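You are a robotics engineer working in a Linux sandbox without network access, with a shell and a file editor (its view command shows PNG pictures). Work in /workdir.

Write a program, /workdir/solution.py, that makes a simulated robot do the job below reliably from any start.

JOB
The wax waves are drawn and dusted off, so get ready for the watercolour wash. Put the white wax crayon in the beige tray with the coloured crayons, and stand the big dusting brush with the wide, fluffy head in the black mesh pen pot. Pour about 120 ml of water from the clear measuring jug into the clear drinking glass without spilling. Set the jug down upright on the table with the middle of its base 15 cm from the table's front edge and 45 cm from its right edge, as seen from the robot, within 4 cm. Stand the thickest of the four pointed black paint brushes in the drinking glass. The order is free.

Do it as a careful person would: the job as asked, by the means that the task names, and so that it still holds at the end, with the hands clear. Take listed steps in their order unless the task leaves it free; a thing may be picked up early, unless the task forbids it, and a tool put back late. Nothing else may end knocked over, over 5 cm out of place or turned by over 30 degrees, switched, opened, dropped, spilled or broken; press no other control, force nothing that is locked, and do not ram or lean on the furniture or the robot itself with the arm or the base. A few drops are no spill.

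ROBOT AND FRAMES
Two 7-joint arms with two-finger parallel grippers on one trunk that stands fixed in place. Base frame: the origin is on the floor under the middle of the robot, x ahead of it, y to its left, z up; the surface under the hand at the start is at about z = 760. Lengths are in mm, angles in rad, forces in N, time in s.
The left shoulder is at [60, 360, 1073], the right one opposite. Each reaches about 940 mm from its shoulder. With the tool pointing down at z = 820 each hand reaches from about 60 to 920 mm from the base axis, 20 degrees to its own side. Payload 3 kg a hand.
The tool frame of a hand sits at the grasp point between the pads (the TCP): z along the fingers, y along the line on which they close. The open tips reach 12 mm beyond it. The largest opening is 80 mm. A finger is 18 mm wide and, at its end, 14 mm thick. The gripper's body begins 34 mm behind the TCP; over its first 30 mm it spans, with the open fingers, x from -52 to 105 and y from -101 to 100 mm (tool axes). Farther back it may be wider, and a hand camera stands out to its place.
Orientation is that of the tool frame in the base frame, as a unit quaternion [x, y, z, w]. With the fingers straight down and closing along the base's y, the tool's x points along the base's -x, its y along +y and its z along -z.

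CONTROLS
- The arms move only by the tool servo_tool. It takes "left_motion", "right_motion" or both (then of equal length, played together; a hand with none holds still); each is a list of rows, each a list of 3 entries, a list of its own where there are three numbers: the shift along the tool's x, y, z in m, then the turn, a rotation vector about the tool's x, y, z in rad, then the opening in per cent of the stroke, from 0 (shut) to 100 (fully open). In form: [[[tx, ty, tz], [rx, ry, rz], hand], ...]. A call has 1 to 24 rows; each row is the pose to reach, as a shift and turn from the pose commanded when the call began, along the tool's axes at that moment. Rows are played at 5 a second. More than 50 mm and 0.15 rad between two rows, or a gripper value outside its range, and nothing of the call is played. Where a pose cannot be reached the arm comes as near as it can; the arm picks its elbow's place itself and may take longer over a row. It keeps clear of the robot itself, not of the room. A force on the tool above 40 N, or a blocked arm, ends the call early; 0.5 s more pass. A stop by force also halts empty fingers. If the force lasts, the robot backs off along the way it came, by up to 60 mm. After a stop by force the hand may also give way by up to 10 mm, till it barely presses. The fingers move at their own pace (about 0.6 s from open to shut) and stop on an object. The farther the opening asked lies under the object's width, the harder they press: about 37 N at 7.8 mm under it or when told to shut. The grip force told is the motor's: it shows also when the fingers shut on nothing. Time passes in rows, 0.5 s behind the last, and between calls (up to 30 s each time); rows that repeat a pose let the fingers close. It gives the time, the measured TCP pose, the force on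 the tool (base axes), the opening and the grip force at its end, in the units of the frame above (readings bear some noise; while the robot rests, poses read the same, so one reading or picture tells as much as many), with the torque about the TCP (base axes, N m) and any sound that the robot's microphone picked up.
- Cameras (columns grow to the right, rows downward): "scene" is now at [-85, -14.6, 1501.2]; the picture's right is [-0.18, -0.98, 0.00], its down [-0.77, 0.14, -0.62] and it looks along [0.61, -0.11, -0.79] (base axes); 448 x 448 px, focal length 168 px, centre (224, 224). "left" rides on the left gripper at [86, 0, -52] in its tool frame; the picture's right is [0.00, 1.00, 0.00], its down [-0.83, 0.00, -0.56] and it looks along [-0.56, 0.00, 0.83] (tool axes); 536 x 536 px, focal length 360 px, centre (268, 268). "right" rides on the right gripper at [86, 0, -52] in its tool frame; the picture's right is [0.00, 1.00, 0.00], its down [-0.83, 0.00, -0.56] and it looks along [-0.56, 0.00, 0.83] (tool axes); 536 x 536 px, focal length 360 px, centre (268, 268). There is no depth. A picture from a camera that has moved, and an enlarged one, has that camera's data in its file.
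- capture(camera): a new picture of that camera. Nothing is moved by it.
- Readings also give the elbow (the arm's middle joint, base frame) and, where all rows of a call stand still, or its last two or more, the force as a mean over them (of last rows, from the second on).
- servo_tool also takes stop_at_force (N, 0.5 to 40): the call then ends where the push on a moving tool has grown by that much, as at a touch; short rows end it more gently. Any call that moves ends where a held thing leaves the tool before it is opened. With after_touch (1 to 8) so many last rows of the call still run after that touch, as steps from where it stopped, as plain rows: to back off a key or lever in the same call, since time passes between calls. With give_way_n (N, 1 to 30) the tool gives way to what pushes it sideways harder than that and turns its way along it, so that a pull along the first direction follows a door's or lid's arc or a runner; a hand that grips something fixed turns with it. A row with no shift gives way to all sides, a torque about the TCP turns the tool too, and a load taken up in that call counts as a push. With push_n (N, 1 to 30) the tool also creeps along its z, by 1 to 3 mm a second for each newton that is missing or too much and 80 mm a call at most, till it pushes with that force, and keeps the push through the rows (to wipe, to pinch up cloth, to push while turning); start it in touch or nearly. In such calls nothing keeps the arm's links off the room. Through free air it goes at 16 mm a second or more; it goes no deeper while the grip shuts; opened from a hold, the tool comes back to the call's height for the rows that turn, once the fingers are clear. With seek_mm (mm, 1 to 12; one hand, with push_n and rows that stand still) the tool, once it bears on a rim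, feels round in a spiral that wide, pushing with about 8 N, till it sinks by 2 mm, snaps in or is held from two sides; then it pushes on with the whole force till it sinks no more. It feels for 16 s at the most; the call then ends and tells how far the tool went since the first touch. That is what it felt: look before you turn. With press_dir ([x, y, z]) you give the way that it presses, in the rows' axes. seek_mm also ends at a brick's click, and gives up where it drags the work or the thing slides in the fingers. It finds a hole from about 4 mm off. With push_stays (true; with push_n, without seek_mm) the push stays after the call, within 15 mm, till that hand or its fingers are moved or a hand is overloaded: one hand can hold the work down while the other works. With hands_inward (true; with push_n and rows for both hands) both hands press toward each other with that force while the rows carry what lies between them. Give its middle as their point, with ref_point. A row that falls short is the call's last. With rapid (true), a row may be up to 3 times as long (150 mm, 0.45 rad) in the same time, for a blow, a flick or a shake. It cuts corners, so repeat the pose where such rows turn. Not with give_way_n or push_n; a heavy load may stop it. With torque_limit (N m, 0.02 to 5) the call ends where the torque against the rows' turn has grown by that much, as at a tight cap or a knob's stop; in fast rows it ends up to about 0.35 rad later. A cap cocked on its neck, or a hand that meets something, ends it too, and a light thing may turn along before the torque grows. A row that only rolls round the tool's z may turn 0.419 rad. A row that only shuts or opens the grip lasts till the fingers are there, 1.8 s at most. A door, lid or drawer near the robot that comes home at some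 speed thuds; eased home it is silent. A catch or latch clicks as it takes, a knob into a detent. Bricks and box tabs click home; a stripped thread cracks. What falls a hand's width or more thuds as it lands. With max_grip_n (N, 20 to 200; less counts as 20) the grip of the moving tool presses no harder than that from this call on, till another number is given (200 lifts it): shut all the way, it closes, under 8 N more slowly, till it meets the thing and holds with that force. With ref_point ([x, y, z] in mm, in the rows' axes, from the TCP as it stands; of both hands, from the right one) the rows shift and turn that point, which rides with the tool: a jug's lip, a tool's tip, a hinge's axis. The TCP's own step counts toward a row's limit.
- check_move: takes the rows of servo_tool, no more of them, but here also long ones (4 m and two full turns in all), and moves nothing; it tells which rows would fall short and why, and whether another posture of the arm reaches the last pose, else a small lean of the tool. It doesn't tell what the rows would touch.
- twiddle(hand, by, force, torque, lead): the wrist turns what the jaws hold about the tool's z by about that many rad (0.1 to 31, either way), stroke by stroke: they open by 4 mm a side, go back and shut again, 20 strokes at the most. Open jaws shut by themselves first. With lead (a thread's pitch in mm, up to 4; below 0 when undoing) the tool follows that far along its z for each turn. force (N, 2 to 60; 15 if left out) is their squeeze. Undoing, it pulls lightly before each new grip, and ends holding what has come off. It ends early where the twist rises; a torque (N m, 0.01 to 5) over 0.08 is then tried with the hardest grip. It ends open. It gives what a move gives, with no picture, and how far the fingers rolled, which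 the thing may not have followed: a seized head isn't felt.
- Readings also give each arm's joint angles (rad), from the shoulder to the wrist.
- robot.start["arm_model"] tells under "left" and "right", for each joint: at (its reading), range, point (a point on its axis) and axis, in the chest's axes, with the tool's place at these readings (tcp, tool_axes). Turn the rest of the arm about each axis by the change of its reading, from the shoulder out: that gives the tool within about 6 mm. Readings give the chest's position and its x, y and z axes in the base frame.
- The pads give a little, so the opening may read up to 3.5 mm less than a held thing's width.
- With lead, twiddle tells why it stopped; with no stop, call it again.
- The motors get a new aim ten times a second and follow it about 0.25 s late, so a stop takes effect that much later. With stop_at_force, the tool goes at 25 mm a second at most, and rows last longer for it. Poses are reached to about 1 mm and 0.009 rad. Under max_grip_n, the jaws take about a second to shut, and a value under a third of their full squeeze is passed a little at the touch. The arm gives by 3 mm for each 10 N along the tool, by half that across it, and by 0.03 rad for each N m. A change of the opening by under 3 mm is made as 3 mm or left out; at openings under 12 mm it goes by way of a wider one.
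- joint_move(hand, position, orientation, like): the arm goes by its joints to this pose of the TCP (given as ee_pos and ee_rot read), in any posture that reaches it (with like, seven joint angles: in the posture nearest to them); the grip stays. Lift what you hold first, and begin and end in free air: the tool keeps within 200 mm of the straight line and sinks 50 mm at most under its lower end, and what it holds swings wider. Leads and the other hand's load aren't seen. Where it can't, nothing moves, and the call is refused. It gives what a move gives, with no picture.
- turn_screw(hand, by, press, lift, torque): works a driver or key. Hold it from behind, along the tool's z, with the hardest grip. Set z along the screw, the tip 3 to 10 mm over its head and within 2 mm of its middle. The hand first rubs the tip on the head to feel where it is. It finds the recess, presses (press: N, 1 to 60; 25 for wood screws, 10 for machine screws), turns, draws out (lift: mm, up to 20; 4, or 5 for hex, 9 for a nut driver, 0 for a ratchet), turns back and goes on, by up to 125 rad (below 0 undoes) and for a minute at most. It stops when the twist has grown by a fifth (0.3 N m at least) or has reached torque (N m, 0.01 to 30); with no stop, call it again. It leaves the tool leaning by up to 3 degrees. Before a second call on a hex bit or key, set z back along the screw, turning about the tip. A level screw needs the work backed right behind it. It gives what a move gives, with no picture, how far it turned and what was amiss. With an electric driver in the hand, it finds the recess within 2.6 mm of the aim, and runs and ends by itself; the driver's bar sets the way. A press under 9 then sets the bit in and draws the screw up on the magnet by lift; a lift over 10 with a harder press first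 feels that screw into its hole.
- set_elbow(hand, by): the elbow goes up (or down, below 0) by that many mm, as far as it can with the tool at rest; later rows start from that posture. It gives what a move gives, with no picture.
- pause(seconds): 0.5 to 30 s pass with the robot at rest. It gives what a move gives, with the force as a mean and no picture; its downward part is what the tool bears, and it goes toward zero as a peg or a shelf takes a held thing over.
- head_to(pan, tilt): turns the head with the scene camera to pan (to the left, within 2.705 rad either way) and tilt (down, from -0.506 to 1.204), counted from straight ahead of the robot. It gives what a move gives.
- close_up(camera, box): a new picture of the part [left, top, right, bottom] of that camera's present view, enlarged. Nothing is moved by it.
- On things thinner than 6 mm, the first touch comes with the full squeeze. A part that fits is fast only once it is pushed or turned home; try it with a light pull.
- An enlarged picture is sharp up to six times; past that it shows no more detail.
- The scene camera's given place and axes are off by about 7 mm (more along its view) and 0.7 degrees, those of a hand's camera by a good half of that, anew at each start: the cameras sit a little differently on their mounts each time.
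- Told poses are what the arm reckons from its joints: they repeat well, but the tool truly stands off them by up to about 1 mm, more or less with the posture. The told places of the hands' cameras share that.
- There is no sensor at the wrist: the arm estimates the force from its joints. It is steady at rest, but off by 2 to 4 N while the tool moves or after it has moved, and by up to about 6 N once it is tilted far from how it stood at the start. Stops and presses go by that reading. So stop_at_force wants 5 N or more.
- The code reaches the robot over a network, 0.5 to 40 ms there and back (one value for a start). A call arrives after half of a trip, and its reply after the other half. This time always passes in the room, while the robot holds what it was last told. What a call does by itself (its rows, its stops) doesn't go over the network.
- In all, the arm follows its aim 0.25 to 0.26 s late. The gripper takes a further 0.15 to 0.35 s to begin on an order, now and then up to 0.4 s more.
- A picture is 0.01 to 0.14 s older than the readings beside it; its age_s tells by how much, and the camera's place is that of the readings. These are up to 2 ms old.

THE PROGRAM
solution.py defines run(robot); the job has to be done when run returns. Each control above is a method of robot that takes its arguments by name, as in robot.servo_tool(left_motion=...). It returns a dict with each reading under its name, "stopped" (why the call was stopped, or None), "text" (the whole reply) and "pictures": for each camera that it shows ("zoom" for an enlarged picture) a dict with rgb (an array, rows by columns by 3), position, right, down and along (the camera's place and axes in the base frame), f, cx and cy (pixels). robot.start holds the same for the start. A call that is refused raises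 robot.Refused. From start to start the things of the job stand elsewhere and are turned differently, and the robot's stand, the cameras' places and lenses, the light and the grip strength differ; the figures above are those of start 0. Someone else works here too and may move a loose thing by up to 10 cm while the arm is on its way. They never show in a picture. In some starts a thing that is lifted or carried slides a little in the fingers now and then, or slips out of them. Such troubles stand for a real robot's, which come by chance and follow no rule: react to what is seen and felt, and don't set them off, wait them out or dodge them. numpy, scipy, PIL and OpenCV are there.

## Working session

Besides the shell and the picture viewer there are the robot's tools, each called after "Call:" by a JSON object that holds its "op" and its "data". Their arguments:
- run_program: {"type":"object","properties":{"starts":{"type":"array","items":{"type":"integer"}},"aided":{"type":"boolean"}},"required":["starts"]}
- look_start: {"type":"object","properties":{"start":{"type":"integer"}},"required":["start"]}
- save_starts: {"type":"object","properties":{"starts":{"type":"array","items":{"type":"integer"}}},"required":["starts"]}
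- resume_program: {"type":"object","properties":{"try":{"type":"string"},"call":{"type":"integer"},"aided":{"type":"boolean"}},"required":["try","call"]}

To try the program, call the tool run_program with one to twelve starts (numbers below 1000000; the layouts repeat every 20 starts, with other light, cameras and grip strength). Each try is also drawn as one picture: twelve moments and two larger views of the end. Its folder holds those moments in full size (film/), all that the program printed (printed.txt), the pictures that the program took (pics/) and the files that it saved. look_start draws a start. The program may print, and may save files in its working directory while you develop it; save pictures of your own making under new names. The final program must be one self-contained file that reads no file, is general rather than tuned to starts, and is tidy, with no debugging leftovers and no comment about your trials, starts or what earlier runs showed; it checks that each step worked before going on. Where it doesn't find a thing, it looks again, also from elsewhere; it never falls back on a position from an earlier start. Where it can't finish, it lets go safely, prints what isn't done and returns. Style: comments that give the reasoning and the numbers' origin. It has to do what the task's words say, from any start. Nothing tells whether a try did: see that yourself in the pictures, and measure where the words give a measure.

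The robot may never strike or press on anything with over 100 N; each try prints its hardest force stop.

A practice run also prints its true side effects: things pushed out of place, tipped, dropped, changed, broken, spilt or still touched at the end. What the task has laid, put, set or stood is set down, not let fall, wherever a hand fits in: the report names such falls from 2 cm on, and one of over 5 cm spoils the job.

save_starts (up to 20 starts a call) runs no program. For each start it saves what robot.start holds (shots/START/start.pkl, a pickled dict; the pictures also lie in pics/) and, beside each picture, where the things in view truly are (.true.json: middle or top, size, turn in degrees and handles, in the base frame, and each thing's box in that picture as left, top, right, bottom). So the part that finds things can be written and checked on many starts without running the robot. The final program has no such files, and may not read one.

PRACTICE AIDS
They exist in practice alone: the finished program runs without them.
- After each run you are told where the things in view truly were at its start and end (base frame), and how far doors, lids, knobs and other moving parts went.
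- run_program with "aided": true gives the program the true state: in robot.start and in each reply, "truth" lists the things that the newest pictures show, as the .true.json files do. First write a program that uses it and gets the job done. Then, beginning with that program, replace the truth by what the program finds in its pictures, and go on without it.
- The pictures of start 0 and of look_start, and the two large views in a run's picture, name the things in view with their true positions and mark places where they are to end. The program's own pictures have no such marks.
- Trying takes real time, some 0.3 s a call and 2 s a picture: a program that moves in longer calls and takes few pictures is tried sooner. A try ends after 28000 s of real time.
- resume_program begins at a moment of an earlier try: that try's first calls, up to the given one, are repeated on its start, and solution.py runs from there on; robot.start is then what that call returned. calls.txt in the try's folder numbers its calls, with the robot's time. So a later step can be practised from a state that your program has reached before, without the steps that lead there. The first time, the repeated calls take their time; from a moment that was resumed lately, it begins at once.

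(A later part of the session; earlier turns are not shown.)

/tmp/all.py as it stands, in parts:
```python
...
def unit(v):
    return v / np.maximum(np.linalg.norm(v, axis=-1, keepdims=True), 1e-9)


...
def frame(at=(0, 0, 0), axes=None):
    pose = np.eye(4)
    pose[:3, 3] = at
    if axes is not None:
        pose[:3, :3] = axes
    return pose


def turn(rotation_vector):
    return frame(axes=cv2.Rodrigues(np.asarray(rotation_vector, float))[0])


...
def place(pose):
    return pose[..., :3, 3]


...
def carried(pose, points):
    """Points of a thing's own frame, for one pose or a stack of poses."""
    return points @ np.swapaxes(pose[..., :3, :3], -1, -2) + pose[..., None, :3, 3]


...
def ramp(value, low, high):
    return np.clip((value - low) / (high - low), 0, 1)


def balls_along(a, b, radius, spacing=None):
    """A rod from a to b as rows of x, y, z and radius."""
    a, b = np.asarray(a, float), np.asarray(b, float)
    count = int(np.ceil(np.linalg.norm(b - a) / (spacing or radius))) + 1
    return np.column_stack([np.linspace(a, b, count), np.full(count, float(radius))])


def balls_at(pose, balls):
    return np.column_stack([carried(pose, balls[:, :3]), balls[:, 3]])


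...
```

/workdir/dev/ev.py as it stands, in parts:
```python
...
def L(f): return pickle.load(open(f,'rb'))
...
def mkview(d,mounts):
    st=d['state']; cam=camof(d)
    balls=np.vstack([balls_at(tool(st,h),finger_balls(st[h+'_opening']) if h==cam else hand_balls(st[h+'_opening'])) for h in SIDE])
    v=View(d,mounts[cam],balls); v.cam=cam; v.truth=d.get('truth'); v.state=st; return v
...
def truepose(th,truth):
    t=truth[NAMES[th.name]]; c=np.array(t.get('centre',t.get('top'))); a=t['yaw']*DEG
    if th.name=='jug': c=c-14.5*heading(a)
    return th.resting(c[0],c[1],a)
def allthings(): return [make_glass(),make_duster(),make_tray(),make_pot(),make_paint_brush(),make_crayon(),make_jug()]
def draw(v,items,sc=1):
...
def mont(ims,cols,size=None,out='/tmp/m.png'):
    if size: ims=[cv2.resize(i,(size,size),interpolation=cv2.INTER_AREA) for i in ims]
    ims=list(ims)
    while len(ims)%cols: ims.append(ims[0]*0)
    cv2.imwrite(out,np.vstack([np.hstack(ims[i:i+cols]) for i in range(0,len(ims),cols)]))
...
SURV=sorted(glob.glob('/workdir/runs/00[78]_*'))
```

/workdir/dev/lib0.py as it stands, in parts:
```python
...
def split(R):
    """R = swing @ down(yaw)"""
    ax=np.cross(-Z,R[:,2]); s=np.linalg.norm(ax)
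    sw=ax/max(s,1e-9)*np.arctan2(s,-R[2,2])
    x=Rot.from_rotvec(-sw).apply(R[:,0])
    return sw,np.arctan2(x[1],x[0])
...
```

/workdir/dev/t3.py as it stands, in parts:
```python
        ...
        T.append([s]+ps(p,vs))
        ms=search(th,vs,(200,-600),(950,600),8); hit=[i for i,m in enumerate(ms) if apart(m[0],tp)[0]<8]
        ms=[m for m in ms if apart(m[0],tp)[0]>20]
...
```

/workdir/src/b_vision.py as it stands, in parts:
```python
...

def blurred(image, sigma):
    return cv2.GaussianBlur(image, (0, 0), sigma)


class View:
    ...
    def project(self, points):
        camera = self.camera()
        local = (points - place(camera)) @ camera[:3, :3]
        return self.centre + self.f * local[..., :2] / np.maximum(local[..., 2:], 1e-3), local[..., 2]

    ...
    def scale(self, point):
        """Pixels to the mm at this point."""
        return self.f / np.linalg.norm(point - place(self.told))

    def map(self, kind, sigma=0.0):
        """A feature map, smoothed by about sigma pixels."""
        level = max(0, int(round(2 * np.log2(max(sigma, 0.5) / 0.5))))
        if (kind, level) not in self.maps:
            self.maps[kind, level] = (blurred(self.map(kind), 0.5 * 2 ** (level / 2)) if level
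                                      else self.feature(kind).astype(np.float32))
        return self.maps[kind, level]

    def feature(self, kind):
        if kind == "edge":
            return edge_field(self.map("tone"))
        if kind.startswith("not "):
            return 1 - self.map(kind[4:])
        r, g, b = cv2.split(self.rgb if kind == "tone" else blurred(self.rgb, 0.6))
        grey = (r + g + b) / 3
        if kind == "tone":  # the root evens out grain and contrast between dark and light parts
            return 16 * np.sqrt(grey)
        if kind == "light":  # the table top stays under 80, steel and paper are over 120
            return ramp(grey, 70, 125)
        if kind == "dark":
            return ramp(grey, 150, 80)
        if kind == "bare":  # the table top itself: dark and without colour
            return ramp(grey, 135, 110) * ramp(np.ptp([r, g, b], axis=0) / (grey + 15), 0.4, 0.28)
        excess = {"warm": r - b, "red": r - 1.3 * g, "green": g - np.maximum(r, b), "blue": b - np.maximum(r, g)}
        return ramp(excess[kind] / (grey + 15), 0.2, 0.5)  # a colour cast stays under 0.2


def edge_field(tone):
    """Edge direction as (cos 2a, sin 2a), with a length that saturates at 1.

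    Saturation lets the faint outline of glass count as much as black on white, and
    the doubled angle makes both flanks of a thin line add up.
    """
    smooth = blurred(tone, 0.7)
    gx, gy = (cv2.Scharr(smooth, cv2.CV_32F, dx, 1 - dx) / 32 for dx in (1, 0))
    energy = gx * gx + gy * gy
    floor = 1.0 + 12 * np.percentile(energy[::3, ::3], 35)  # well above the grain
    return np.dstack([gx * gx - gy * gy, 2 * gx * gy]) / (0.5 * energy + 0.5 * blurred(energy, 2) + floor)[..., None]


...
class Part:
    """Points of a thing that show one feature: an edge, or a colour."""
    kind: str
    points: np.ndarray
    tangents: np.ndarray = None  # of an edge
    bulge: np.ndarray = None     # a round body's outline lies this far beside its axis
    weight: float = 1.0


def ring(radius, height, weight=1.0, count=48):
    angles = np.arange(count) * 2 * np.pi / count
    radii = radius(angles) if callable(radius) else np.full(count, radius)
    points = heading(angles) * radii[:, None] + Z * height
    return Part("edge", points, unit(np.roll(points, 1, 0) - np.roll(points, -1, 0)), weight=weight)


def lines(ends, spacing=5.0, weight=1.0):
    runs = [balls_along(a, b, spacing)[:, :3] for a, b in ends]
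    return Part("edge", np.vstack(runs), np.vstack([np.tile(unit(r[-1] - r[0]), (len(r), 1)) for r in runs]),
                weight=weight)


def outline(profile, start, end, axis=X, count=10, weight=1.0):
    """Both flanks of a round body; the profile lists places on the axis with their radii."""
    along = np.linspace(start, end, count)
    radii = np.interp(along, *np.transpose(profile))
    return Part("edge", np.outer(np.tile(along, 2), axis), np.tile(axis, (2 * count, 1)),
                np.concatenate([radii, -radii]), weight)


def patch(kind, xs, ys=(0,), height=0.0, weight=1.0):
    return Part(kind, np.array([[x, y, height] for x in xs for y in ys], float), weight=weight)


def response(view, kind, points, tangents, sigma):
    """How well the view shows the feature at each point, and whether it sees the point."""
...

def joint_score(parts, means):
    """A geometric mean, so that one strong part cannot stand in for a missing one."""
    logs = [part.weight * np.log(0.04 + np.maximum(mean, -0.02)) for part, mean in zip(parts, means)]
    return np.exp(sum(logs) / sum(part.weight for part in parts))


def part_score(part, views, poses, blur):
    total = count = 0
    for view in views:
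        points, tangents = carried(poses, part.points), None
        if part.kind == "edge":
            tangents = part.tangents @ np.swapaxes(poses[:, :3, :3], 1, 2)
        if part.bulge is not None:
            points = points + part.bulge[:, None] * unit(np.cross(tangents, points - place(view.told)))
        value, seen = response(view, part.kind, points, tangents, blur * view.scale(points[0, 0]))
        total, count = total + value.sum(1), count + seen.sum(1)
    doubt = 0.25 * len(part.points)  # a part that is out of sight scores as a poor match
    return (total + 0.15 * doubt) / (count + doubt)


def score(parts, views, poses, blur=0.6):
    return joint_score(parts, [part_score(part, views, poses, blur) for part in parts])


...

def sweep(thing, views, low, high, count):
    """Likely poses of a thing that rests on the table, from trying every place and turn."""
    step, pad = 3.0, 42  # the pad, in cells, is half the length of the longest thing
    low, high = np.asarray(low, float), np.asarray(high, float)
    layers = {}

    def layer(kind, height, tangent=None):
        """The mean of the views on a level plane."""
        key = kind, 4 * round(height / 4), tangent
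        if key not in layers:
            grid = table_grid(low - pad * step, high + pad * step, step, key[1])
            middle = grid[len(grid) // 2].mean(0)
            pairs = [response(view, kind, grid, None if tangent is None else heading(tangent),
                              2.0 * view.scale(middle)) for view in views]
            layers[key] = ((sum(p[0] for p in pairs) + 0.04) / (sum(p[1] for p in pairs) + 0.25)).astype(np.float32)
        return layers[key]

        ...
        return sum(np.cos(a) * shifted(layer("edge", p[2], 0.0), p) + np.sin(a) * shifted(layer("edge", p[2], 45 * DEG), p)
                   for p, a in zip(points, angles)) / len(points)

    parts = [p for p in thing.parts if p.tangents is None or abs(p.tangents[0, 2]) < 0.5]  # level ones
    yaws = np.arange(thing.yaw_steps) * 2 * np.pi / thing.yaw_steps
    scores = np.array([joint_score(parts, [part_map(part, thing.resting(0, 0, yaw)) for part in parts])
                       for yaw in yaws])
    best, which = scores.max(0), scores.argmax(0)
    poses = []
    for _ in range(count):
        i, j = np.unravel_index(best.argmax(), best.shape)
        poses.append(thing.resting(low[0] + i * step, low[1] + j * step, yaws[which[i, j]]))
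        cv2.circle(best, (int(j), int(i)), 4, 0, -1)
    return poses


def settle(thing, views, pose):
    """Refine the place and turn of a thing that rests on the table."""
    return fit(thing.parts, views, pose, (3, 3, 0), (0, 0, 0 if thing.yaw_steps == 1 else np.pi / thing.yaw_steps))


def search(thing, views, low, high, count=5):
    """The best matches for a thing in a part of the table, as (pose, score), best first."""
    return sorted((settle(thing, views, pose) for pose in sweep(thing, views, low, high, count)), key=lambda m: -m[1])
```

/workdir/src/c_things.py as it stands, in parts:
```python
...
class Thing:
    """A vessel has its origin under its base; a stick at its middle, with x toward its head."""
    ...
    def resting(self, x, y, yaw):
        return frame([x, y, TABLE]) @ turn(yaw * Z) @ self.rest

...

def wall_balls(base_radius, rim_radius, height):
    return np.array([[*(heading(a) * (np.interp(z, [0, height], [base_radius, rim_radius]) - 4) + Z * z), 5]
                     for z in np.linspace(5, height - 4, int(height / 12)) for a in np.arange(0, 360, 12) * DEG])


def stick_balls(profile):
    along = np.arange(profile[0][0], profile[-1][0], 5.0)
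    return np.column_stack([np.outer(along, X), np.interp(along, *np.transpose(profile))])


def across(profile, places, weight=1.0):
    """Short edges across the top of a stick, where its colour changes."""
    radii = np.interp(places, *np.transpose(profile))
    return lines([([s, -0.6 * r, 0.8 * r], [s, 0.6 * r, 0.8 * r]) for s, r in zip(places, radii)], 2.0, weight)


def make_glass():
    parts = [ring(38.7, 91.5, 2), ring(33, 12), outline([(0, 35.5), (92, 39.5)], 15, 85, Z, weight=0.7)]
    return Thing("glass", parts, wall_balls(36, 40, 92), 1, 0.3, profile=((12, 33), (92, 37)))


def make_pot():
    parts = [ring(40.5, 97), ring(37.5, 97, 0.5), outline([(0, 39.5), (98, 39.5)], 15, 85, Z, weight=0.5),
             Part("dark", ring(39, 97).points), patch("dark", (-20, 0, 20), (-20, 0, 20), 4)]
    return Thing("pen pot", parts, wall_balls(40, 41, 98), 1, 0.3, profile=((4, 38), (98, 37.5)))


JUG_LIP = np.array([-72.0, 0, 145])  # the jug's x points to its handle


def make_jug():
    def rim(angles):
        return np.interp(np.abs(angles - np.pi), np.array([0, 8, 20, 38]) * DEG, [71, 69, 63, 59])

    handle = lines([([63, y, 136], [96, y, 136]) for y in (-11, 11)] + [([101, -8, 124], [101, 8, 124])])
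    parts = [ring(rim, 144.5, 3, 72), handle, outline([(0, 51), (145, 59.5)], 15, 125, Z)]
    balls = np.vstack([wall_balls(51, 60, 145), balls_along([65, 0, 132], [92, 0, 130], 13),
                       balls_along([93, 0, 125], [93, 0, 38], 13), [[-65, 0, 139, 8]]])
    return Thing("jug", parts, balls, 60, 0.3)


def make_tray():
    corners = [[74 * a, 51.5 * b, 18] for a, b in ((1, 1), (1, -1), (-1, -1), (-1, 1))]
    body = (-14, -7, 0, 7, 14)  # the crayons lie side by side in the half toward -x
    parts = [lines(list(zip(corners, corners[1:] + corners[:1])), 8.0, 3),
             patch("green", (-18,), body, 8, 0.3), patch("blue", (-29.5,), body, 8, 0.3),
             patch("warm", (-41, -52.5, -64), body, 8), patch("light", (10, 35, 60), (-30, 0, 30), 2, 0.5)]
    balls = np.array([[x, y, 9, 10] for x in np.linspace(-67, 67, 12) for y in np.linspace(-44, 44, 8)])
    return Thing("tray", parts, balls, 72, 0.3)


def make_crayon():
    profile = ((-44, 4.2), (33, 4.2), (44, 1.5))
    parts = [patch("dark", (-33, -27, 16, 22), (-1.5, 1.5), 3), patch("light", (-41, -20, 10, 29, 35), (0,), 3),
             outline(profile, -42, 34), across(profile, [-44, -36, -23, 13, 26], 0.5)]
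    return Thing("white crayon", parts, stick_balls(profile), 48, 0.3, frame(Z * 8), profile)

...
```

View /tmp/m.png

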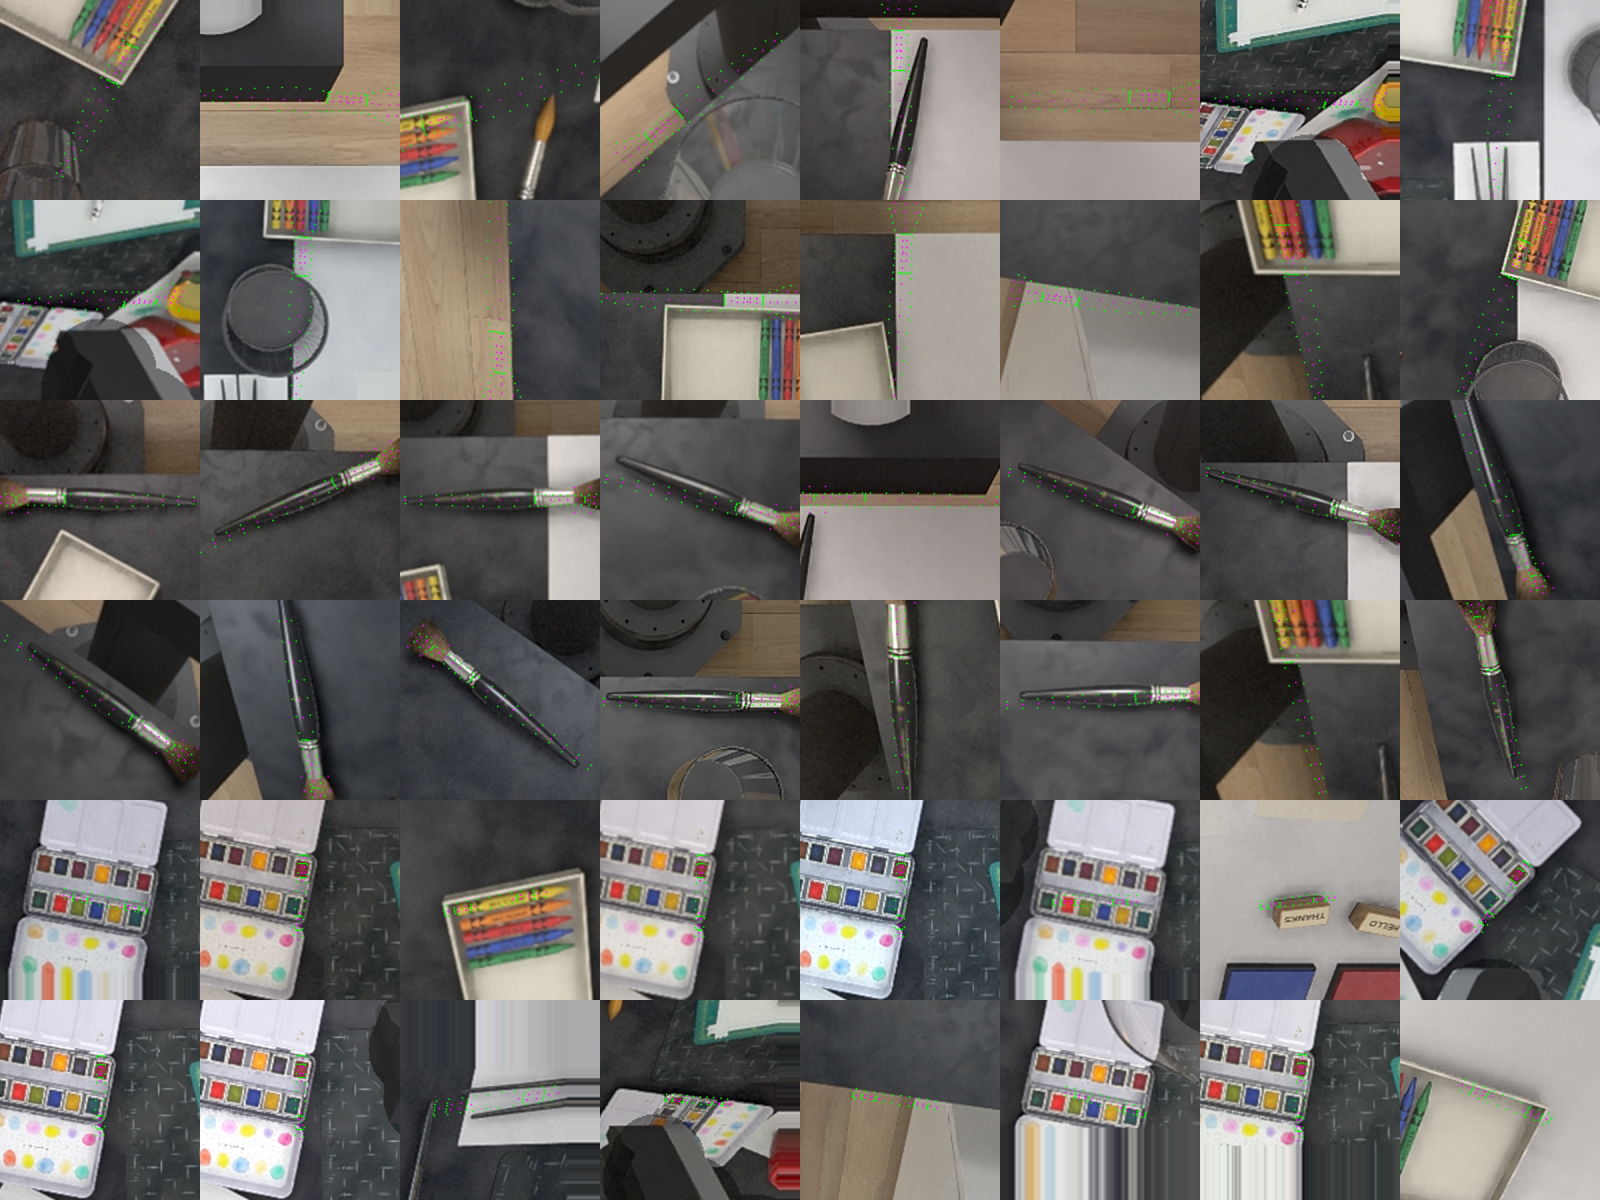

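```bash
cd /workdir/src; python - <<'E'
s=open('b_vision.py').read()
a=s.index('        r, g, b = cv2.split('); b=s.index('def edge_field')
s=s[:a]+'''        if kind == "busy":
            return np.minimum(1, np.linalg.norm(self.map("edge"), axis=-1))
        if kind == "tone":  # the root evens out grain and contrast between dark and light parts
            return 16 * np.sqrt(self.rgb.mean(-1))
        r, g, b = cv2.split(blurred(self.rgb, 0.6))
        grey = (r + g + b) / 3
        if kind in ("white", "black", "bare"):  # the bare table top stays under 110, paper is over 150
            limits = {"white": (70, 125), "black": (150, 80), "bare": (135, 110)}[kind]
            return ramp(grey, *limits) * ramp(np.ptp([r, g, b], axis=0) / (grey + 15), 0.38, 0.26)
        excess = {"warm": r - b, "green": g - np.maximum(r, b), "blue": b - np.maximum(r, g)}[kind]
        return ramp(excess / (grey + 15), 0.2, 0.5)  # a camera's colour cast stays under 0.2


'''+s[b:]
a=s.index('def outline('); b=s.index('def patch(')
s=s[:a]+'''def flanks(profile, start, end, axis=X, weight=0.5):
    """The two outlines of a round body; the profile lists places on the axis with their radii."""
    along = np.linspace(start, end, 12)
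    radii = np.interp(along, *np.transpose(profile))
    return [Part("edge", np.outer(along, axis), np.tile(axis, (12, 1)), side * radii, weight) for side in (1, -1)]


'''+s[b:]
s=s.replace('''        if part.bulge is not None:
            points = points + part.bulge[:, None] * unit(np.cross(tangents, points - place(view.told)))
        value, seen = response(view, part.kind, points, tangents, blur * view.scale(points[0, 0]))
        total, count = total + value.sum(1), count + seen.sum(1)
    doubt = 0.25 * len(part.points)  # a part that is out of sight scores as a poor match
    return (total + 0.15 * doubt) / (count + doubt)
''','''        sideways = 1.0
        if part.bulge is not None:
            aside = np.cross(tangents, unit(points - place(view.told)))
            sideways = ramp(np.linalg.norm(aside, axis=-1), 0.2, 0.3)  # seen end-on, it has no flanks
            points = points + part.bulge[:, None] * unit(aside)
        value, seen = response(view, part.kind, points, tangents, blur * view.scale(points[0, 0]))
        total, count = total + (value * sideways).mean(1), count + (seen * sideways).mean(1)
    return mean_of_seen(part.kind, total, count)
''')
s=s.replace('''def joint_score(''','''def mean_of_seen(kind, total, count):
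    """What is out of sight scores between a match and a miss."""
    doubt = 0.3 * np.maximum(1 - count, 0)
    return (total + doubt * (0.2 if kind == "edge" else 0.4)) / (count + doubt)


def joint_score(''')
s=s.replace('''((sum(p[0] for p in pairs) + 0.04) / (sum(p[1] for p in pairs) + 0.25)).astype(np.float32)''','mean_of_seen(kind, *np.sum(pairs, 0, np.float32))')
s=s.replace("def sweep(thing, views, low, high, count):","def sweep(thing, views, low, high, others, count):")
s=s.replace('''    poses = []
    for _ in range(count):
        i, j = np.unravel_index(best.argmax(), best.shape)
        poses.append(thing.resting(low[0] + i * step, low[1] + j * step, yaws[which[i, j]]))
        cv2.circle(best, (int(j), int(i)), 4, 0, -1)
    return poses
''','''    poses = []
    while len(poses) < count and best.max() > 0:
        i, j = np.unravel_index(best.argmax(), best.shape)
        cv2.circle(best, (int(j), int(i)), 4, 0, -1)
        pose = thing.resting(low[0] + i * step, low[1] + j * step, yaws[which[i, j]])
        if not any(thing.coincides(pose, other) for other in others):
            poses.append(pose)
    return poses
''')
a=s.index('def search(')
s=s[:a]+'''def search(thing, views, low, high, others):
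    """The best match for a thing in a part of the table that no other thing explains, and its score."""
    matches = [settle(thing, views, pose) for pose in sweep(thing, views, low, high, others, 6)]
    return max(matches, key=lambda match: match[1], default=(None, 0.0))
'''
open('b_vision.py','w').write(s)

s=open('c_things.py').read()
s=s.replace('''

def wall_balls''','''
    def coincides(self, pose, other):
        """Whether most of this thing, at that pose, would lie in the other's place."""
        taken = cv2.convexHull(balls_at(other.pose, other.balls)[:, :2].astype(np.float32))
        points = balls_at(pose, self.balls)[::1 + len(self.balls) // 24, :2]
        return np.mean([cv2.pointPolygonTest(taken, tuple(map(float, p)), True) > -8 for p in points]) > 0.5


def wall_balls''',1)
a=s.index('def make_glass')
s=s[:a]+'''def make_glass():
    parts = [ring(38.7, 91.5, 1.5), ring(33, 12), *flanks([(0, 35.5), (92, 39.5)], 15, 85, Z, 0.3)]
    return Thing("glass", parts, wall_balls(36, 40, 92), 1, 0.3, profile=((12, 33), (92, 37)))


def make_pot():
    parts = [ring(40.5, 97, 1.5), ring(37.5, 97), *flanks([(0, 39.5), (98, 39.5)], 15, 85, Z, 0.3),
             Part("black", ring(39, 97).points, weight=0.5), patch("black", (-20, 0, 20), (-20, 0, 20), 4, 0.5)]
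    return Thing("pen pot", parts, wall_balls(40, 41, 98), 1, 0.3, profile=((4, 38), (98, 37.5)))


JUG_LIP = np.array([-72.0, 0, 145])  # the jug's x points to its handle


def make_jug():
    def rim(angles):
        return np.interp(np.abs(angles - np.pi), np.array([0, 8, 20, 38]) * DEG, [71, 69, 63, 59])

    handle = lines([([63, y, 136], [96, y, 136]) for y in (-11, 11)] + [([101, -8, 124], [101, 8, 124])])
    parts = [ring(rim, 144.5, 3, 72), handle, *flanks([(0, 51), (145, 59.5)], 15, 125, Z, 0.4)]
    balls = np.vstack([wall_balls(51, 60, 145), balls_along([65, 0, 132], [92, 0, 130], 13),
                       balls_along([93, 0, 125], [93, 0, 38], 13), [[-65, 0, 139, 8]]])
    return Thing("jug", parts, balls, 60, 0.3)


def make_tray():
    corners = [[74 * a, 51.5 * b, 18] for a, b in ((1, 1), (1, -1), (-1, -1), (-1, 1))]
    body = (-14, -7, 0, 7, 14)  # the coloured crayons lie side by side in the half toward -x
    parts = [*(lines([ends], 8.0, 0.7) for ends in zip(corners, corners[1:] + corners[:1])),
             patch("green", (-18,), body, 8, 0.2), patch("blue", (-29.5,), body, 8, 0.2),
             patch("warm", (-41, -52.5, -64), body, 8), patch("not black", (10, 35, 60), (-30, 0, 30), 2, 0.5)]
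    balls = np.array([[x, y, 9, 10] for x in np.linspace(-67, 67, 12) for y in np.linspace(-44, 44, 8)])
    return Thing("tray", parts, balls, 72, 0.3)


def make_crayon():
    """White on white paper: it is known by the two black bands on its wrapper."""
    profile = ((-44, 4.2), (33, 4.2), (44, 1.5))
    parts = [*(patch("black", band + np.array([-4, 0, 4]), (-2.5, 0, 2.5), 3) for band in (-29.5, 19.5)),
             patch("white", (-41, -19, -12, -5, 2, 9, 30, 36), (-2, 2), 3, 3),
             patch("not busy", range(-40, 41, 10), (-16, 16), -3, 3),
             *flanks(profile, -42, 34), across(profile, [-36, -23, 13, 26], 0.5)]
    return Thing("white crayon", parts, stick_balls(profile), 48, 0.3, frame(Z * 8), profile)


def make_duster():
    profile = ((-100, 3.2), (-50, 7.3), (-20, 9.6), (0, 10), (24, 8.4), (60, 7), (90, 17), (102, 6))
    parts = [patch("warm", (67, 74), (-4, 4), 4), patch("warm", (82, 90), (-10, 0, 10)),
             patch("white", (36, 42, 48, 54), (-2, 2), 5), patch("black", range(-90, 20, 10), weight=1.5),
             *flanks(profile, -95, 20), *flanks(profile, 26, 85), across(profile, [24, 60], 0.3)]
    return Thing("dusting brush", parts, stick_balls(profile), 90, 0.3, frame(Z * 10) @ turn(-3 * DEG * Y), profile)


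def make_paint_brush():
    """Only the thickest of the pointed brushes fills this outline: 12 mm wide, with a 34 mm head."""
    profile = ((-116, 2), (-50, 4.8), (-10, 5.9), (33, 5.5), (80, 4.3), (92, 5.9), (114, 0.5))
    parts = [patch("warm", (83, 93, 104)), patch("warm", (89, 96), (-3.5, 3.5)),
             patch("white", (48, 56, 64, 72), (0,), 4), patch("black", range(-90, 30, 10), weight=1.5),
             patch("not warm", (80, 90, 100), (-11, 11)),
             *flanks(profile, -105, 28), *flanks(profile, 36, 98), across(profile, [33, 80], 0.2)]
    return Thing("thick paint brush", parts, stick_balls(profile), 120, 0.3, frame(Z * 6), profile)
'''
open('c_things.py','w').write(s)
s=open('../dev/t3.py').read()
s=s.replace("ms=search(th,vs,(200,-600),(950,600),8);","""others=[o for o in allthings() if ORDER.index(o.name[:3])<ORDER.index(th.name[:3])]
        for o in others: o.pose=truepose(o,vs[-1].truth)
        x0=vs[-1].truth['front of the craft table']['top'][0]-135
        ms=sorted((settle(th,vs,p) for p in sweep(th,vs,(x0,-600),(950,600),others,8)),key=lambda m:-m[1]);""").replace("M=L(","ORDER='tra pen jug gla dus thi whi'.split()\nM=L(")
open('../dev/t3.py','w').write(s)
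E
cd ../dev; python t3.py gla,pen,jug,tra > /tmp/o1 & python t3.py dus,thi,whi > /tmp/o2; wait; cat /tmp/o1 /tmp/o2
```

```text
glass ['edge', 'edge', 'edge', 'edge']
  true [0.57 0.61 0.42 0.57 0.59] min [0.45 0.49 0.32 0.4  0.33]
  close [0.52 0.58 0.59 0.2  0.2 ] min [0.46 0.53 0.44 0.2  0.2 ]
  false [0.29 0.29 0.23 0.2  0.38] max [0.43 0.41 0.61 0.73 0.89]
tray ['edge', 'edge', 'edge', 'edge', 'green', 'blue', 'warm', 'not black']
  true [1.01 1.07 0.92 0.96 1.02 0.82 0.97 0.99 0.97] min [0.88 0.7  0.57 0.61 0.51 0.45 0.73 0.94 0.93]
  close [0.85 0.71 0.74 0.72 0.74 0.84 0.98 0.99 1.  ] min [0.73 0.47 0.51 0.58 0.5  0.65 0.94 0.96 1.  ]
  false [0.43 0.53 0.25 0.61 0.16 0.51 0.51 0.82 0.72] max [0.57 1.29 0.78 0.95 0.93 0.93 1.   1.   1.  ]
pen pot ['edge', 'edge', 'edge', 'edge', 'black', 'black']
  true [0.83 0.91 0.61 0.7  0.67 0.96 0.98] min [0.69 0.51 0.4  0.2  0.2  0.79 0.91]
  close [0.64 0.6  0.69 0.2  0.2  0.98 0.99] min [0.58 0.47 0.62 0.2  0.2  0.87 0.95]
  false [0.5  0.37 0.42 0.36 0.4  0.89 0.92] max [0.6  0.57 0.56 0.63 0.73 1.   1.  ]
jug ['edge', 'edge', 'edge', 'edge']
  true [0.59 0.56 0.5  0.59 0.67] min [0.49 0.44 0.37 0.3  0.46]
  close [0.47 0.49 0.54 0.2  0.2 ] min [0.41 0.39 0.46 0.2  0.2 ]
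  false [0.3  0.31 0.3  0.19 0.16] max [0.39 0.45 0.49 0.63 0.6 ]
dusting brush ['warm', 'warm', 'white', 'black', 'edge', 'edge', 'edge', 'edge', 'edge']
  true [0.86 0.98 0.8  0.86 0.98 0.68 0.65 0.79 0.74 0.5 ] min [0.8  0.94 0.65 0.65 0.93 0.49 0.44 0.48 0.55 0.31]
  close [0.82 1.   0.86 1.   0.89 0.73 0.72 0.5  0.5  0.38] min [0.79 0.98 0.7  1.   0.75 0.5  0.53 0.35 0.35 0.17]
  false [ 0.57  0.77  0.56  0.76  0.95  0.44  0.41  0.37  0.38 -0.1 ] max [0.61 1.   1.   0.99 1.   0.79 1.11 0.72 0.66 0.81]
thick paint brush ['warm', 'warm', 'white', 'black', 'not warm', 'edge', 'edge', 'edge', 'edge', 'edge']
  true [0.88 0.99 1.   0.89 0.95 1.   0.46 0.52 1.03 1.01 0.1 ] min [ 0.81  0.9   0.99  0.66  0.9   0.99  0.24  0.31  0.85  0.72 -0.45]
  close [0.89 1.   1.   0.99 0.92 1.   0.64 0.61 0.72 0.7  0.25] min [0.87 1.   1.   0.83 0.8  1.   0.52 0.47 0.59 0.47 0.12]
  false [ 0.66  0.81  0.76  0.77  0.96  0.74  0.35  0.43  0.47  0.56 -0.2 ] max [0.71 1.   1.   0.98 1.   1.   0.7  0.8  0.82 0.84 0.46]
20 rank [] [0.7  0.37 0.28 1.   0.93 0.54 0.29 0.31] [ 0.64  0.93  0.98  0.87  0.8   0.15  0.26 -0.36]
22 rank [] [0.74 0.38 0.4  1.   0.88 0.69 0.29 0.46] [ 0.63  0.86  0.79  0.57  0.82  0.7   0.81 -0.48]
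23 rank [] [0.72 0.38 0.39 1.   0.83 0.58 0.33 0.41] [ 0.61  0.39  0.31  0.9   0.94  0.26  1.14 -0.63]
24 rank [0] [0.7  0.34 0.42 0.98 0.83 0.37 0.36 0.37] [ 0.65  0.62  0.61  0.81  0.86  0.86  0.45 -0.49]
25 rank [] [0.66 0.3  0.27 1.   0.91 0.55 0.17 0.22] [ 0.59  0.91  0.36  0.64  0.84  0.36  0.92 -0.62]
26 rank [0] [0.71 0.53 0.4  0.9  0.86 0.39 0.38 0.33] [ 0.61  0.94  0.5   0.75  0.83  0.41  0.26 -0.16]
27 rank [] [0.71 0.41 0.37 0.93 0.86 0.64 0.24 0.48] [0.7  1.   0.57 0.83 0.7  0.08 0.93 0.26]
28 rank [] [0.69 0.3  0.31 1.   0.83 0.61 0.36 0.42] [ 0.63  0.32  0.41  0.87  0.95  1.03  0.51 -0.63]
30 rank [] [0.75 0.47 0.4  1.   0.92 0.56 0.25 0.5 ] [ 0.64  0.78  0.84  0.61  0.8   0.93  0.8  -0.33]
32 rank [] [0.78 0.56 0.55 0.99 0.89 0.68 0.24 0.39] [0.63 0.99 0.8  0.63 0.72 0.17 0.16 0.22]
36 rank [] [0.71 0.31 0.33 1.   0.89 0.62 0.22 0.51] [ 0.64  0.9   0.73  0.64  0.8   0.74  0.68 -0.75]
38 rank [] [0.75 0.41 0.47 1.   0.88 0.65 0.24 0.54] [0.71 1.   0.86 0.82 0.76 0.32 0.17 0.17]
white crayon ['black', 'black', 'white', 'not busy', 'edge', 'edge', 'edge']
  true [0.73 0.42 0.4  0.98 0.88 0.58 0.3  0.42] min [0.66 0.3  0.27 0.9  0.83 0.37 0.17 0.22]
  close [0.73 0.38 0.42 0.99 0.96 0.53 0.56 0.11] min [0.68 0.31 0.31 0.98 0.95 0.47 0.35 0.02]
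  false [ 0.64  0.75  0.64  0.73  0.83  0.6   0.67 -0.36] max [0.71 1.   0.98 0.93 0.95 1.12 1.35 0.26]
```

```bash
cd /workdir/src; python - <<'E'
s=open('b_vision.py').read()
s=s.replace('''    weight: float = 1.0
''','''    weight: float = 1.0
    cover: float = 1.0           # the share of the points that show it in a perfect match
''')
s=s.replace("np.log(0.04 + np.maximum(mean, -0.02))","np.log(0.04 + np.clip(mean / part.cover, -0.02, 1.1))")
s=s.replace('''height=0.0, weight=1.0):
    return Part(kind, np.array([[x, y, height] for x in xs for y in ys], float), weight=weight)''','''height=0.0, weight=1.0, cover=1.0):
    return Part(kind, np.array([[x, y, height] for x in xs for y in ys], float), weight=weight, cover=cover)''')
s=s.replace('''        if kind in ("white", "black", "bare"):  # the bare table top stays under 110, paper is over 150
            limits = {"white": (70, 125), "black": (150, 80), "bare": (135, 110)}[kind]
            return ramp(grey, *limits) * ramp(np.ptp([r, g, b], axis=0) / (grey + 15), 0.38, 0.26)
''','''        if kind in GREYS:
            return ramp(grey, *GREYS[kind]) * ramp(np.ptp([r, g, b], axis=0) / (grey + 15), 0.38, 0.26)
''')
s=s.replace('''def blurred(''','''# The grey levels over which each colourless feature sets in. The table top stays under
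# about 110, steel is mostly over 120 and paper over 160.
GREYS = {"white": (70, 125), "black": (160, 90), "bare": (135, 110), "grey": (-1, 0)}


def blurred(''')
s=s.replace("sweep(thing, views, low, high, others, 6)","sweep(thing, views, low, high, others, 8)")
open('b_vision.py','w').write(s)
s=open('c_things.py').read()
a=s.index('    parts = [*(patch("black", band'); b=s.index('    return Thing("white crayon"')
s=s[:a]+'''    parts = [*(patch("black", band, (-2.5, 0, 2.5), 3, cover=0.35) for band in ((-33, -29, -25), (16, 20, 24))),
             *(patch("white", stretch, (-2, 2), 3) for stretch in ((-42, -39), (-19, -12), (2, 9), (30, 36))),
             *(patch("not busy", range(-40, 41, 10), (side,), -3, 2) for side in (-16, 16)),
             patch("grey", range(-40, 41, 5), (0,), 3, 2),
             *flanks(profile, -42, 34), across(profile, [-36, -29.5, -23, 13, 19.5, 26])]
'''+s[b:]
open('c_things.py','w').write(s)
E
cd ../dev; python t3.py whi; cat > t4.py <<'E'
from ev import *
M=L('mounts.pkl'); ims=[]
for r,k in ((SURV[3],5),(SURV[9],5),(SURV[3],4),(SURV[3],1),(SURV[2],6),(SURV[10],6)):
    th=allthings()[k]; v=mkview(L(sorted(glob.glob(r+'/[01]?_*.pkl'))[6+k]),M[r]); p,s=settle(th,[v],truepose(th,v.truth))
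    sc=4 if k==5 else 2; im=draw(v,[(th.parts,p)],sc); u=v.project(carried(p,np.array([[{5:0,4:50,1:35,6:15}[k],0,145*(k==6)]]))[0])[0]
    ims.append(cv2.getRectSubPix(im,(1000,260 if k<6 else 560),tuple(u*sc)))
mont(ims,2)
E
python t4.py
```

```text
20 rank [0] [0.89 0.4  0.32 1.   1.   1.   1.   0.88 0.97 1.   0.56 0.27 0.35] [0.78 0.65 0.43 1.   1.   0.88 0.72 0.78 0.9  1.   0.12 0.06 0.31]
23 rank [] [0.86 0.48 0.45 1.   1.   1.   1.   0.71 0.92 1.   0.57 0.28 0.31] [0.75 0.45 0.35 1.   0.8  1.   1.   0.86 0.95 1.   0.09 0.04 0.15]
24 rank [0] [0.87 0.35 0.46 1.   0.99 1.   1.   0.75 0.96 1.   0.32 0.41 0.35] [ 0.79  0.34  0.56  0.84  0.81  1.    1.    0.83  0.85  1.    0.77 -0.29  0.44]
25 rank [] [0.85 0.39 0.35 1.   1.   1.   1.   0.85 0.97 1.   0.56 0.17 0.21] [ 0.72  0.33  0.31  0.92  0.85  0.95  0.89  0.96  0.96  1.    1.11  0.34 -0.63]
27 rank [0] [0.9  0.4  0.4  1.   0.86 1.   0.99 0.77 0.96 1.   0.67 0.34 0.43] [ 0.77  0.38  0.28  1.    1.    0.94  0.86  0.83  0.71  1.   -0.31  0.87  0.4 ]
28 rank [0] [0.89 0.36 0.38 1.   1.   1.   1.   0.68 0.99 1.   0.61 0.39 0.41] [ 0.77  0.2   0.51  0.91  0.9   1.    1.    0.79  0.83  1.    0.83 -0.33  0.46]
30 rank [] [0.92 0.44 0.47 1.   1.   1.   1.   0.86 0.96 1.   0.59 0.3  0.5 ] [ 0.77  0.57  0.32  1.    1.    0.95  0.83  0.76  0.74  1.   -0.26  0.92  0.37]
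32 rank [1] [0.9  0.54 0.6  1.   1.   1.   0.97 0.82 0.94 1.   0.74 0.26 0.41] [ 0.74  0.44  0.29  0.97  0.86  0.96  0.89  0.84  0.67  1.   -0.33  0.37  0.46]
white crayon ['black', 'black', 'white', 'white', 'white', 'white', 'not busy', 'not busy', 'grey', 'edge', 'edge', 'edge']
  true [0.9  0.43 0.45 0.99 0.97 1.   1.   0.81 0.95 1.   0.6  0.32 0.41] min [0.85 0.35 0.32 0.86 0.74 1.   0.97 0.68 0.9  1.   0.32 0.17 0.21]
  close [0.9  0.42 0.47 1.   0.99 1.   1.   0.94 0.97 1.   0.53 0.59 0.22] min [0.86 0.32 0.37 1.   0.98 0.98 1.   0.93 0.96 1.   0.47 0.4  0.11]
  false [0.75 0.45 0.35 0.95 0.93 0.93 0.88 0.84 0.81 1.   0.29 0.38 0.08] max [0.79 0.71 0.56 1.   1.   1.   1.   0.97 0.97 1.   1.18 0.92 0.56]
```

View /tmp/m.png

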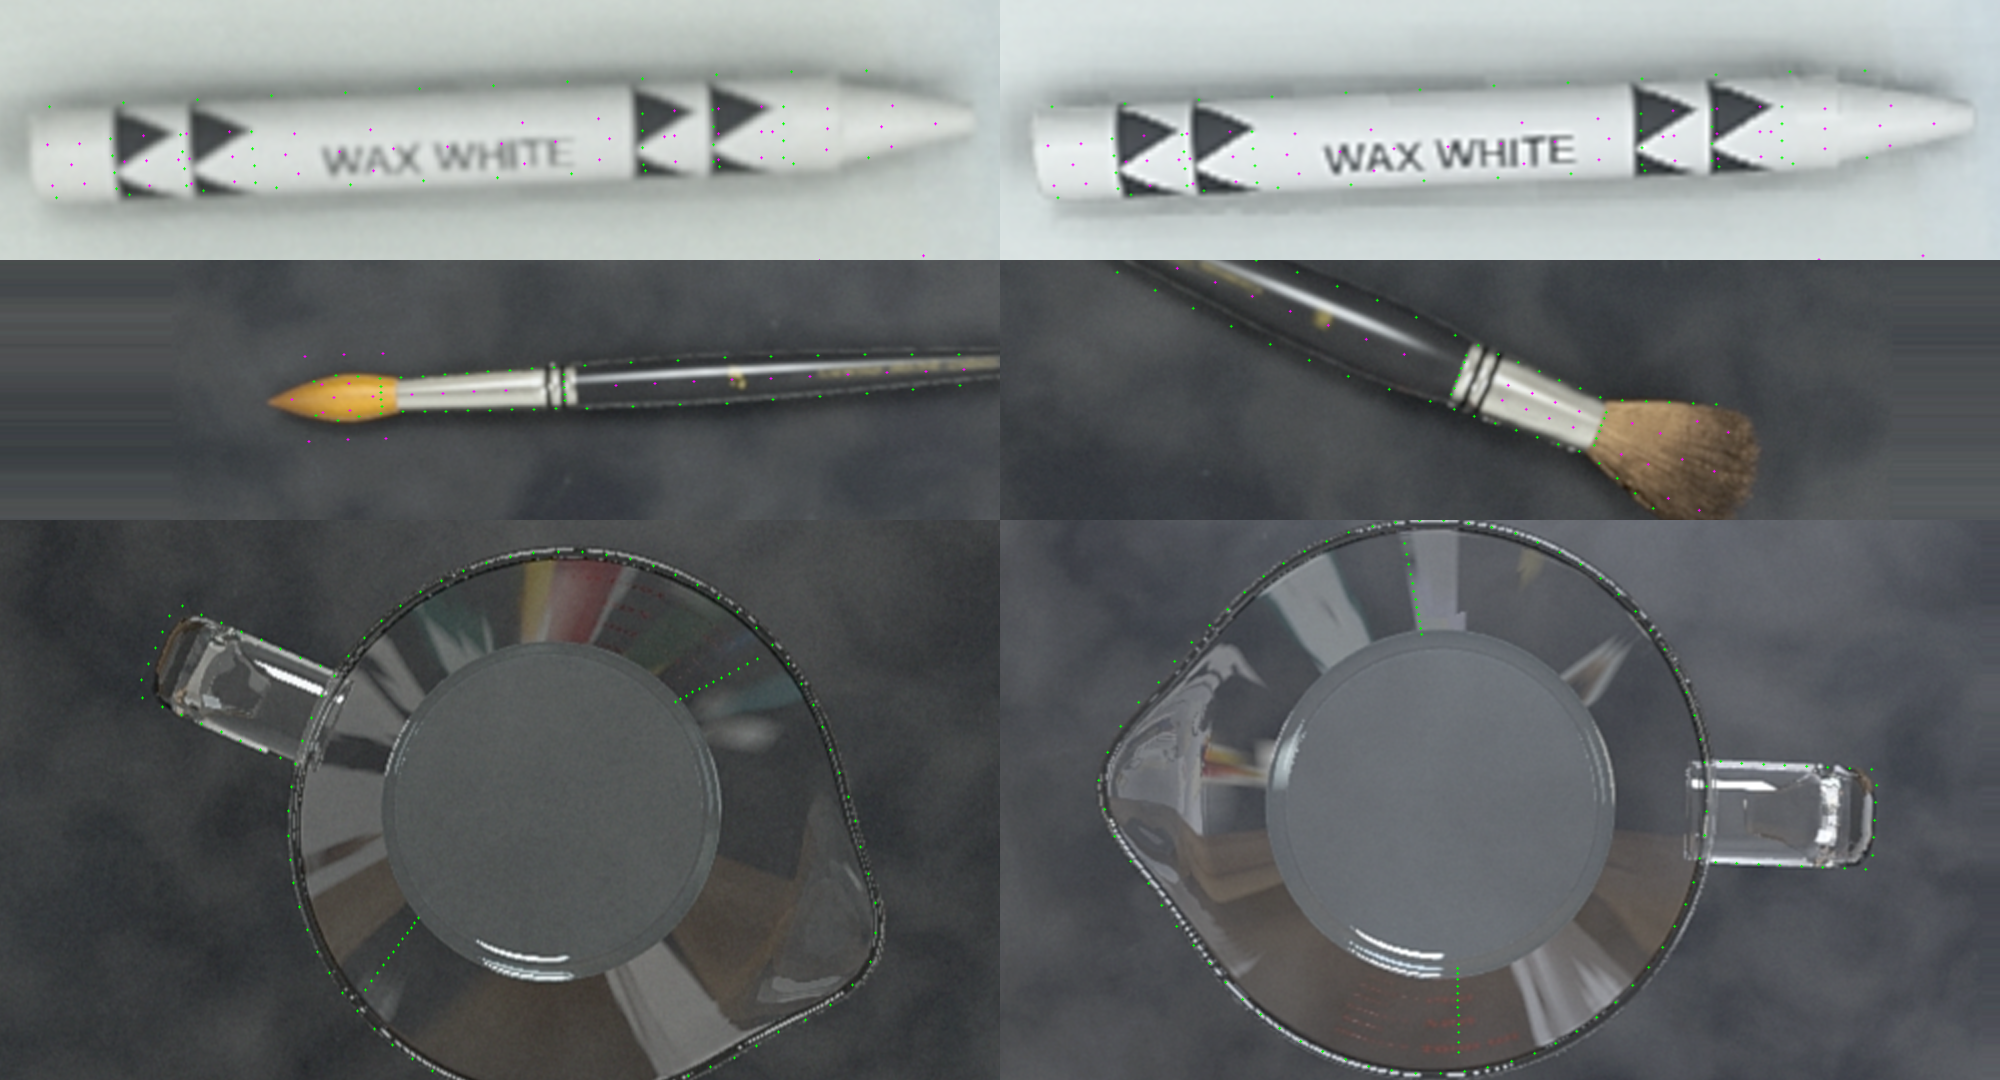

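```bash
cd /workdir/src; python - <<'E'
s=open('b_vision.py').read()
s=s.replace("2.0 * view.scale(middle))","(1 if tangent is None else 2) * view.scale(middle))")
open('b_vision.py','w').write(s)
s=open('c_things.py').read()
s=s.replace("((-33, -29, -25), (16, 20, 24))","((-35, -32, -27), (14, 17, 22))").replace("cover=0.35","cover=0.4").replace("[-36, -29.5, -23, 13, 19.5, 26]","[-36, -29, 12.5, 19.5]")
s=s.replace("across(profile, [33, 80], 0.2)","across(profile, [35, 78], 0.3)").replace("(33, 5.5), (80, 4.3)","(35, 5.5), (78, 4.3)").replace("(48, 56, 64, 72)","(47, 55, 63, 71)")
s=s.replace("[0, 8, 20, 38]) * DEG, [71, 69, 63, 59]","[0, 6, 20, 32]) * DEG, [71, 69.5, 61.5, 59]").replace("[96, y, 136]","[92, y, 136]").replace("[101, -8, 124], [101, 8, 124]","[100, -8, 122], [100, 8, 122]")
open('c_things.py','w').write(s)
E
cd ../dev; python t3.py whi > /tmp/o1 & python t3.py thi,jug; wait; cut -c1-150 /tmp/o1
```

```text
24 rank [0] [ 0.77  1.    1.    0.78  0.97  1.    0.33  0.47  0.94  1.09 -0.2 ] [0.72 0.65 0.48 0.98 0.98 1.   0.64 0.55 0.23 0.72 0.25]
27 rank [0] [ 0.82  1.    1.    1.    0.96  1.    0.58  0.41  1.12  0.98 -0.44] [0.71 0.88 0.27 0.86 0.97 1.   0.67 0.5  0.78 0.33 0.37]
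thick paint brush ['warm', 'warm', 'white', 'black', 'not warm', 'edge', 'edge', 'edge', 'edge', 'edge']
  true [ 0.81  0.99  1.    0.89  0.97  1.    0.46  0.53  1.01  1.02 -0.28] min [ 0.76  0.9   0.99  0.7   0.92  0.99  0.24  0.32  0.85  0.8  -0.51]
  close [0.89 1.   1.   0.99 0.9  1.   0.64 0.6  0.75 0.72 0.32] min [0.85 1.   1.   0.84 0.81 1.   0.52 0.35 0.55 0.48 0.25]
  false [ 0.65  0.78  0.67  0.82  0.98  0.78  0.42  0.38  0.45  0.5  -0.  ] max [0.72 1.   0.99 1.   1.   1.   0.87 0.63 0.78 1.01 0.39]
jug ['edge', 'edge', 'edge', 'edge']
  true [0.61 0.57 0.53 0.58 0.66] min [0.49 0.43 0.39 0.41 0.43]
  close [0.51 0.53 0.66 0.2  0.2 ] min [0.44 0.42 0.58 0.2  0.2 ]
  false [0.31 0.31 0.3  0.22 0.21] max [0.38 0.5  0.47 0.63 0.86]
20 rank [0] [0.93 0.45 0.42 1.   1.   1.   1.   0.88 0.97 1.   0.56 0.32 0.58] [0.8  0.44 0.64 0.74 0.85 0.93 1.   0.93 0.8  1.   0.1  0.17 0.38]
23 rank [0] [0.9  0.52 0.49 1.   1.   1.   1.   0.72 0.93 1.   0.57 0.28 0.57] [0.79 0.58 0.34 1.   1.   1.   1.   0.94 0.95 0.99 0.1  0.08 0.2 ]
24 rank [0] [0.93 0.45 0.45 1.   1.   1.   1.   0.86 0.94 1.   0.5  0.32 0.57] [ 0.81  0.32  0.49  0.88  0.83  0.88  1.    0.88  0.88  1.    0.74 -0.2
25 rank [1] [0.83 0.35 0.33 1.   1.   1.   1.   0.86 0.96 1.   0.62 0.13 0.23] [0.73 0.49 0.49 1.   0.5  0.81 0.5  0.84 0.98 1.   0.41 0.11 0.12]
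white crayon ['black', 'black', 'white', 'white', 'white', 'white', 'not busy', 'not busy', 'grey', 'edge', 'edge', 'edge']
  true [0.93 0.51 0.51 0.99 0.97 1.   1.   0.82 0.95 1.   0.62 0.33 0.67] min [0.83 0.35 0.33 0.86 0.74 1.   0.98 0.68 0.9  1.   0.35 0.13 0.23]
  close [0.96 0.6  0.5  1.   0.99 1.   1.   0.95 0.97 1.   0.56 0.63 0.55] min [0.93 0.51 0.43 1.   0.98 0.98 1.   0.93 0.96 1.   0.49 0.56 0.35]
  false [0.76 0.55 0.38 0.93 0.87 0.91 0.89 0.82 0.77 1.   0.01 0.47 0.38] max [0.81 0.75 0.64 1.   1.   1.   1.   0.97 0.98 1.   1.24 1.02 0.72]
```

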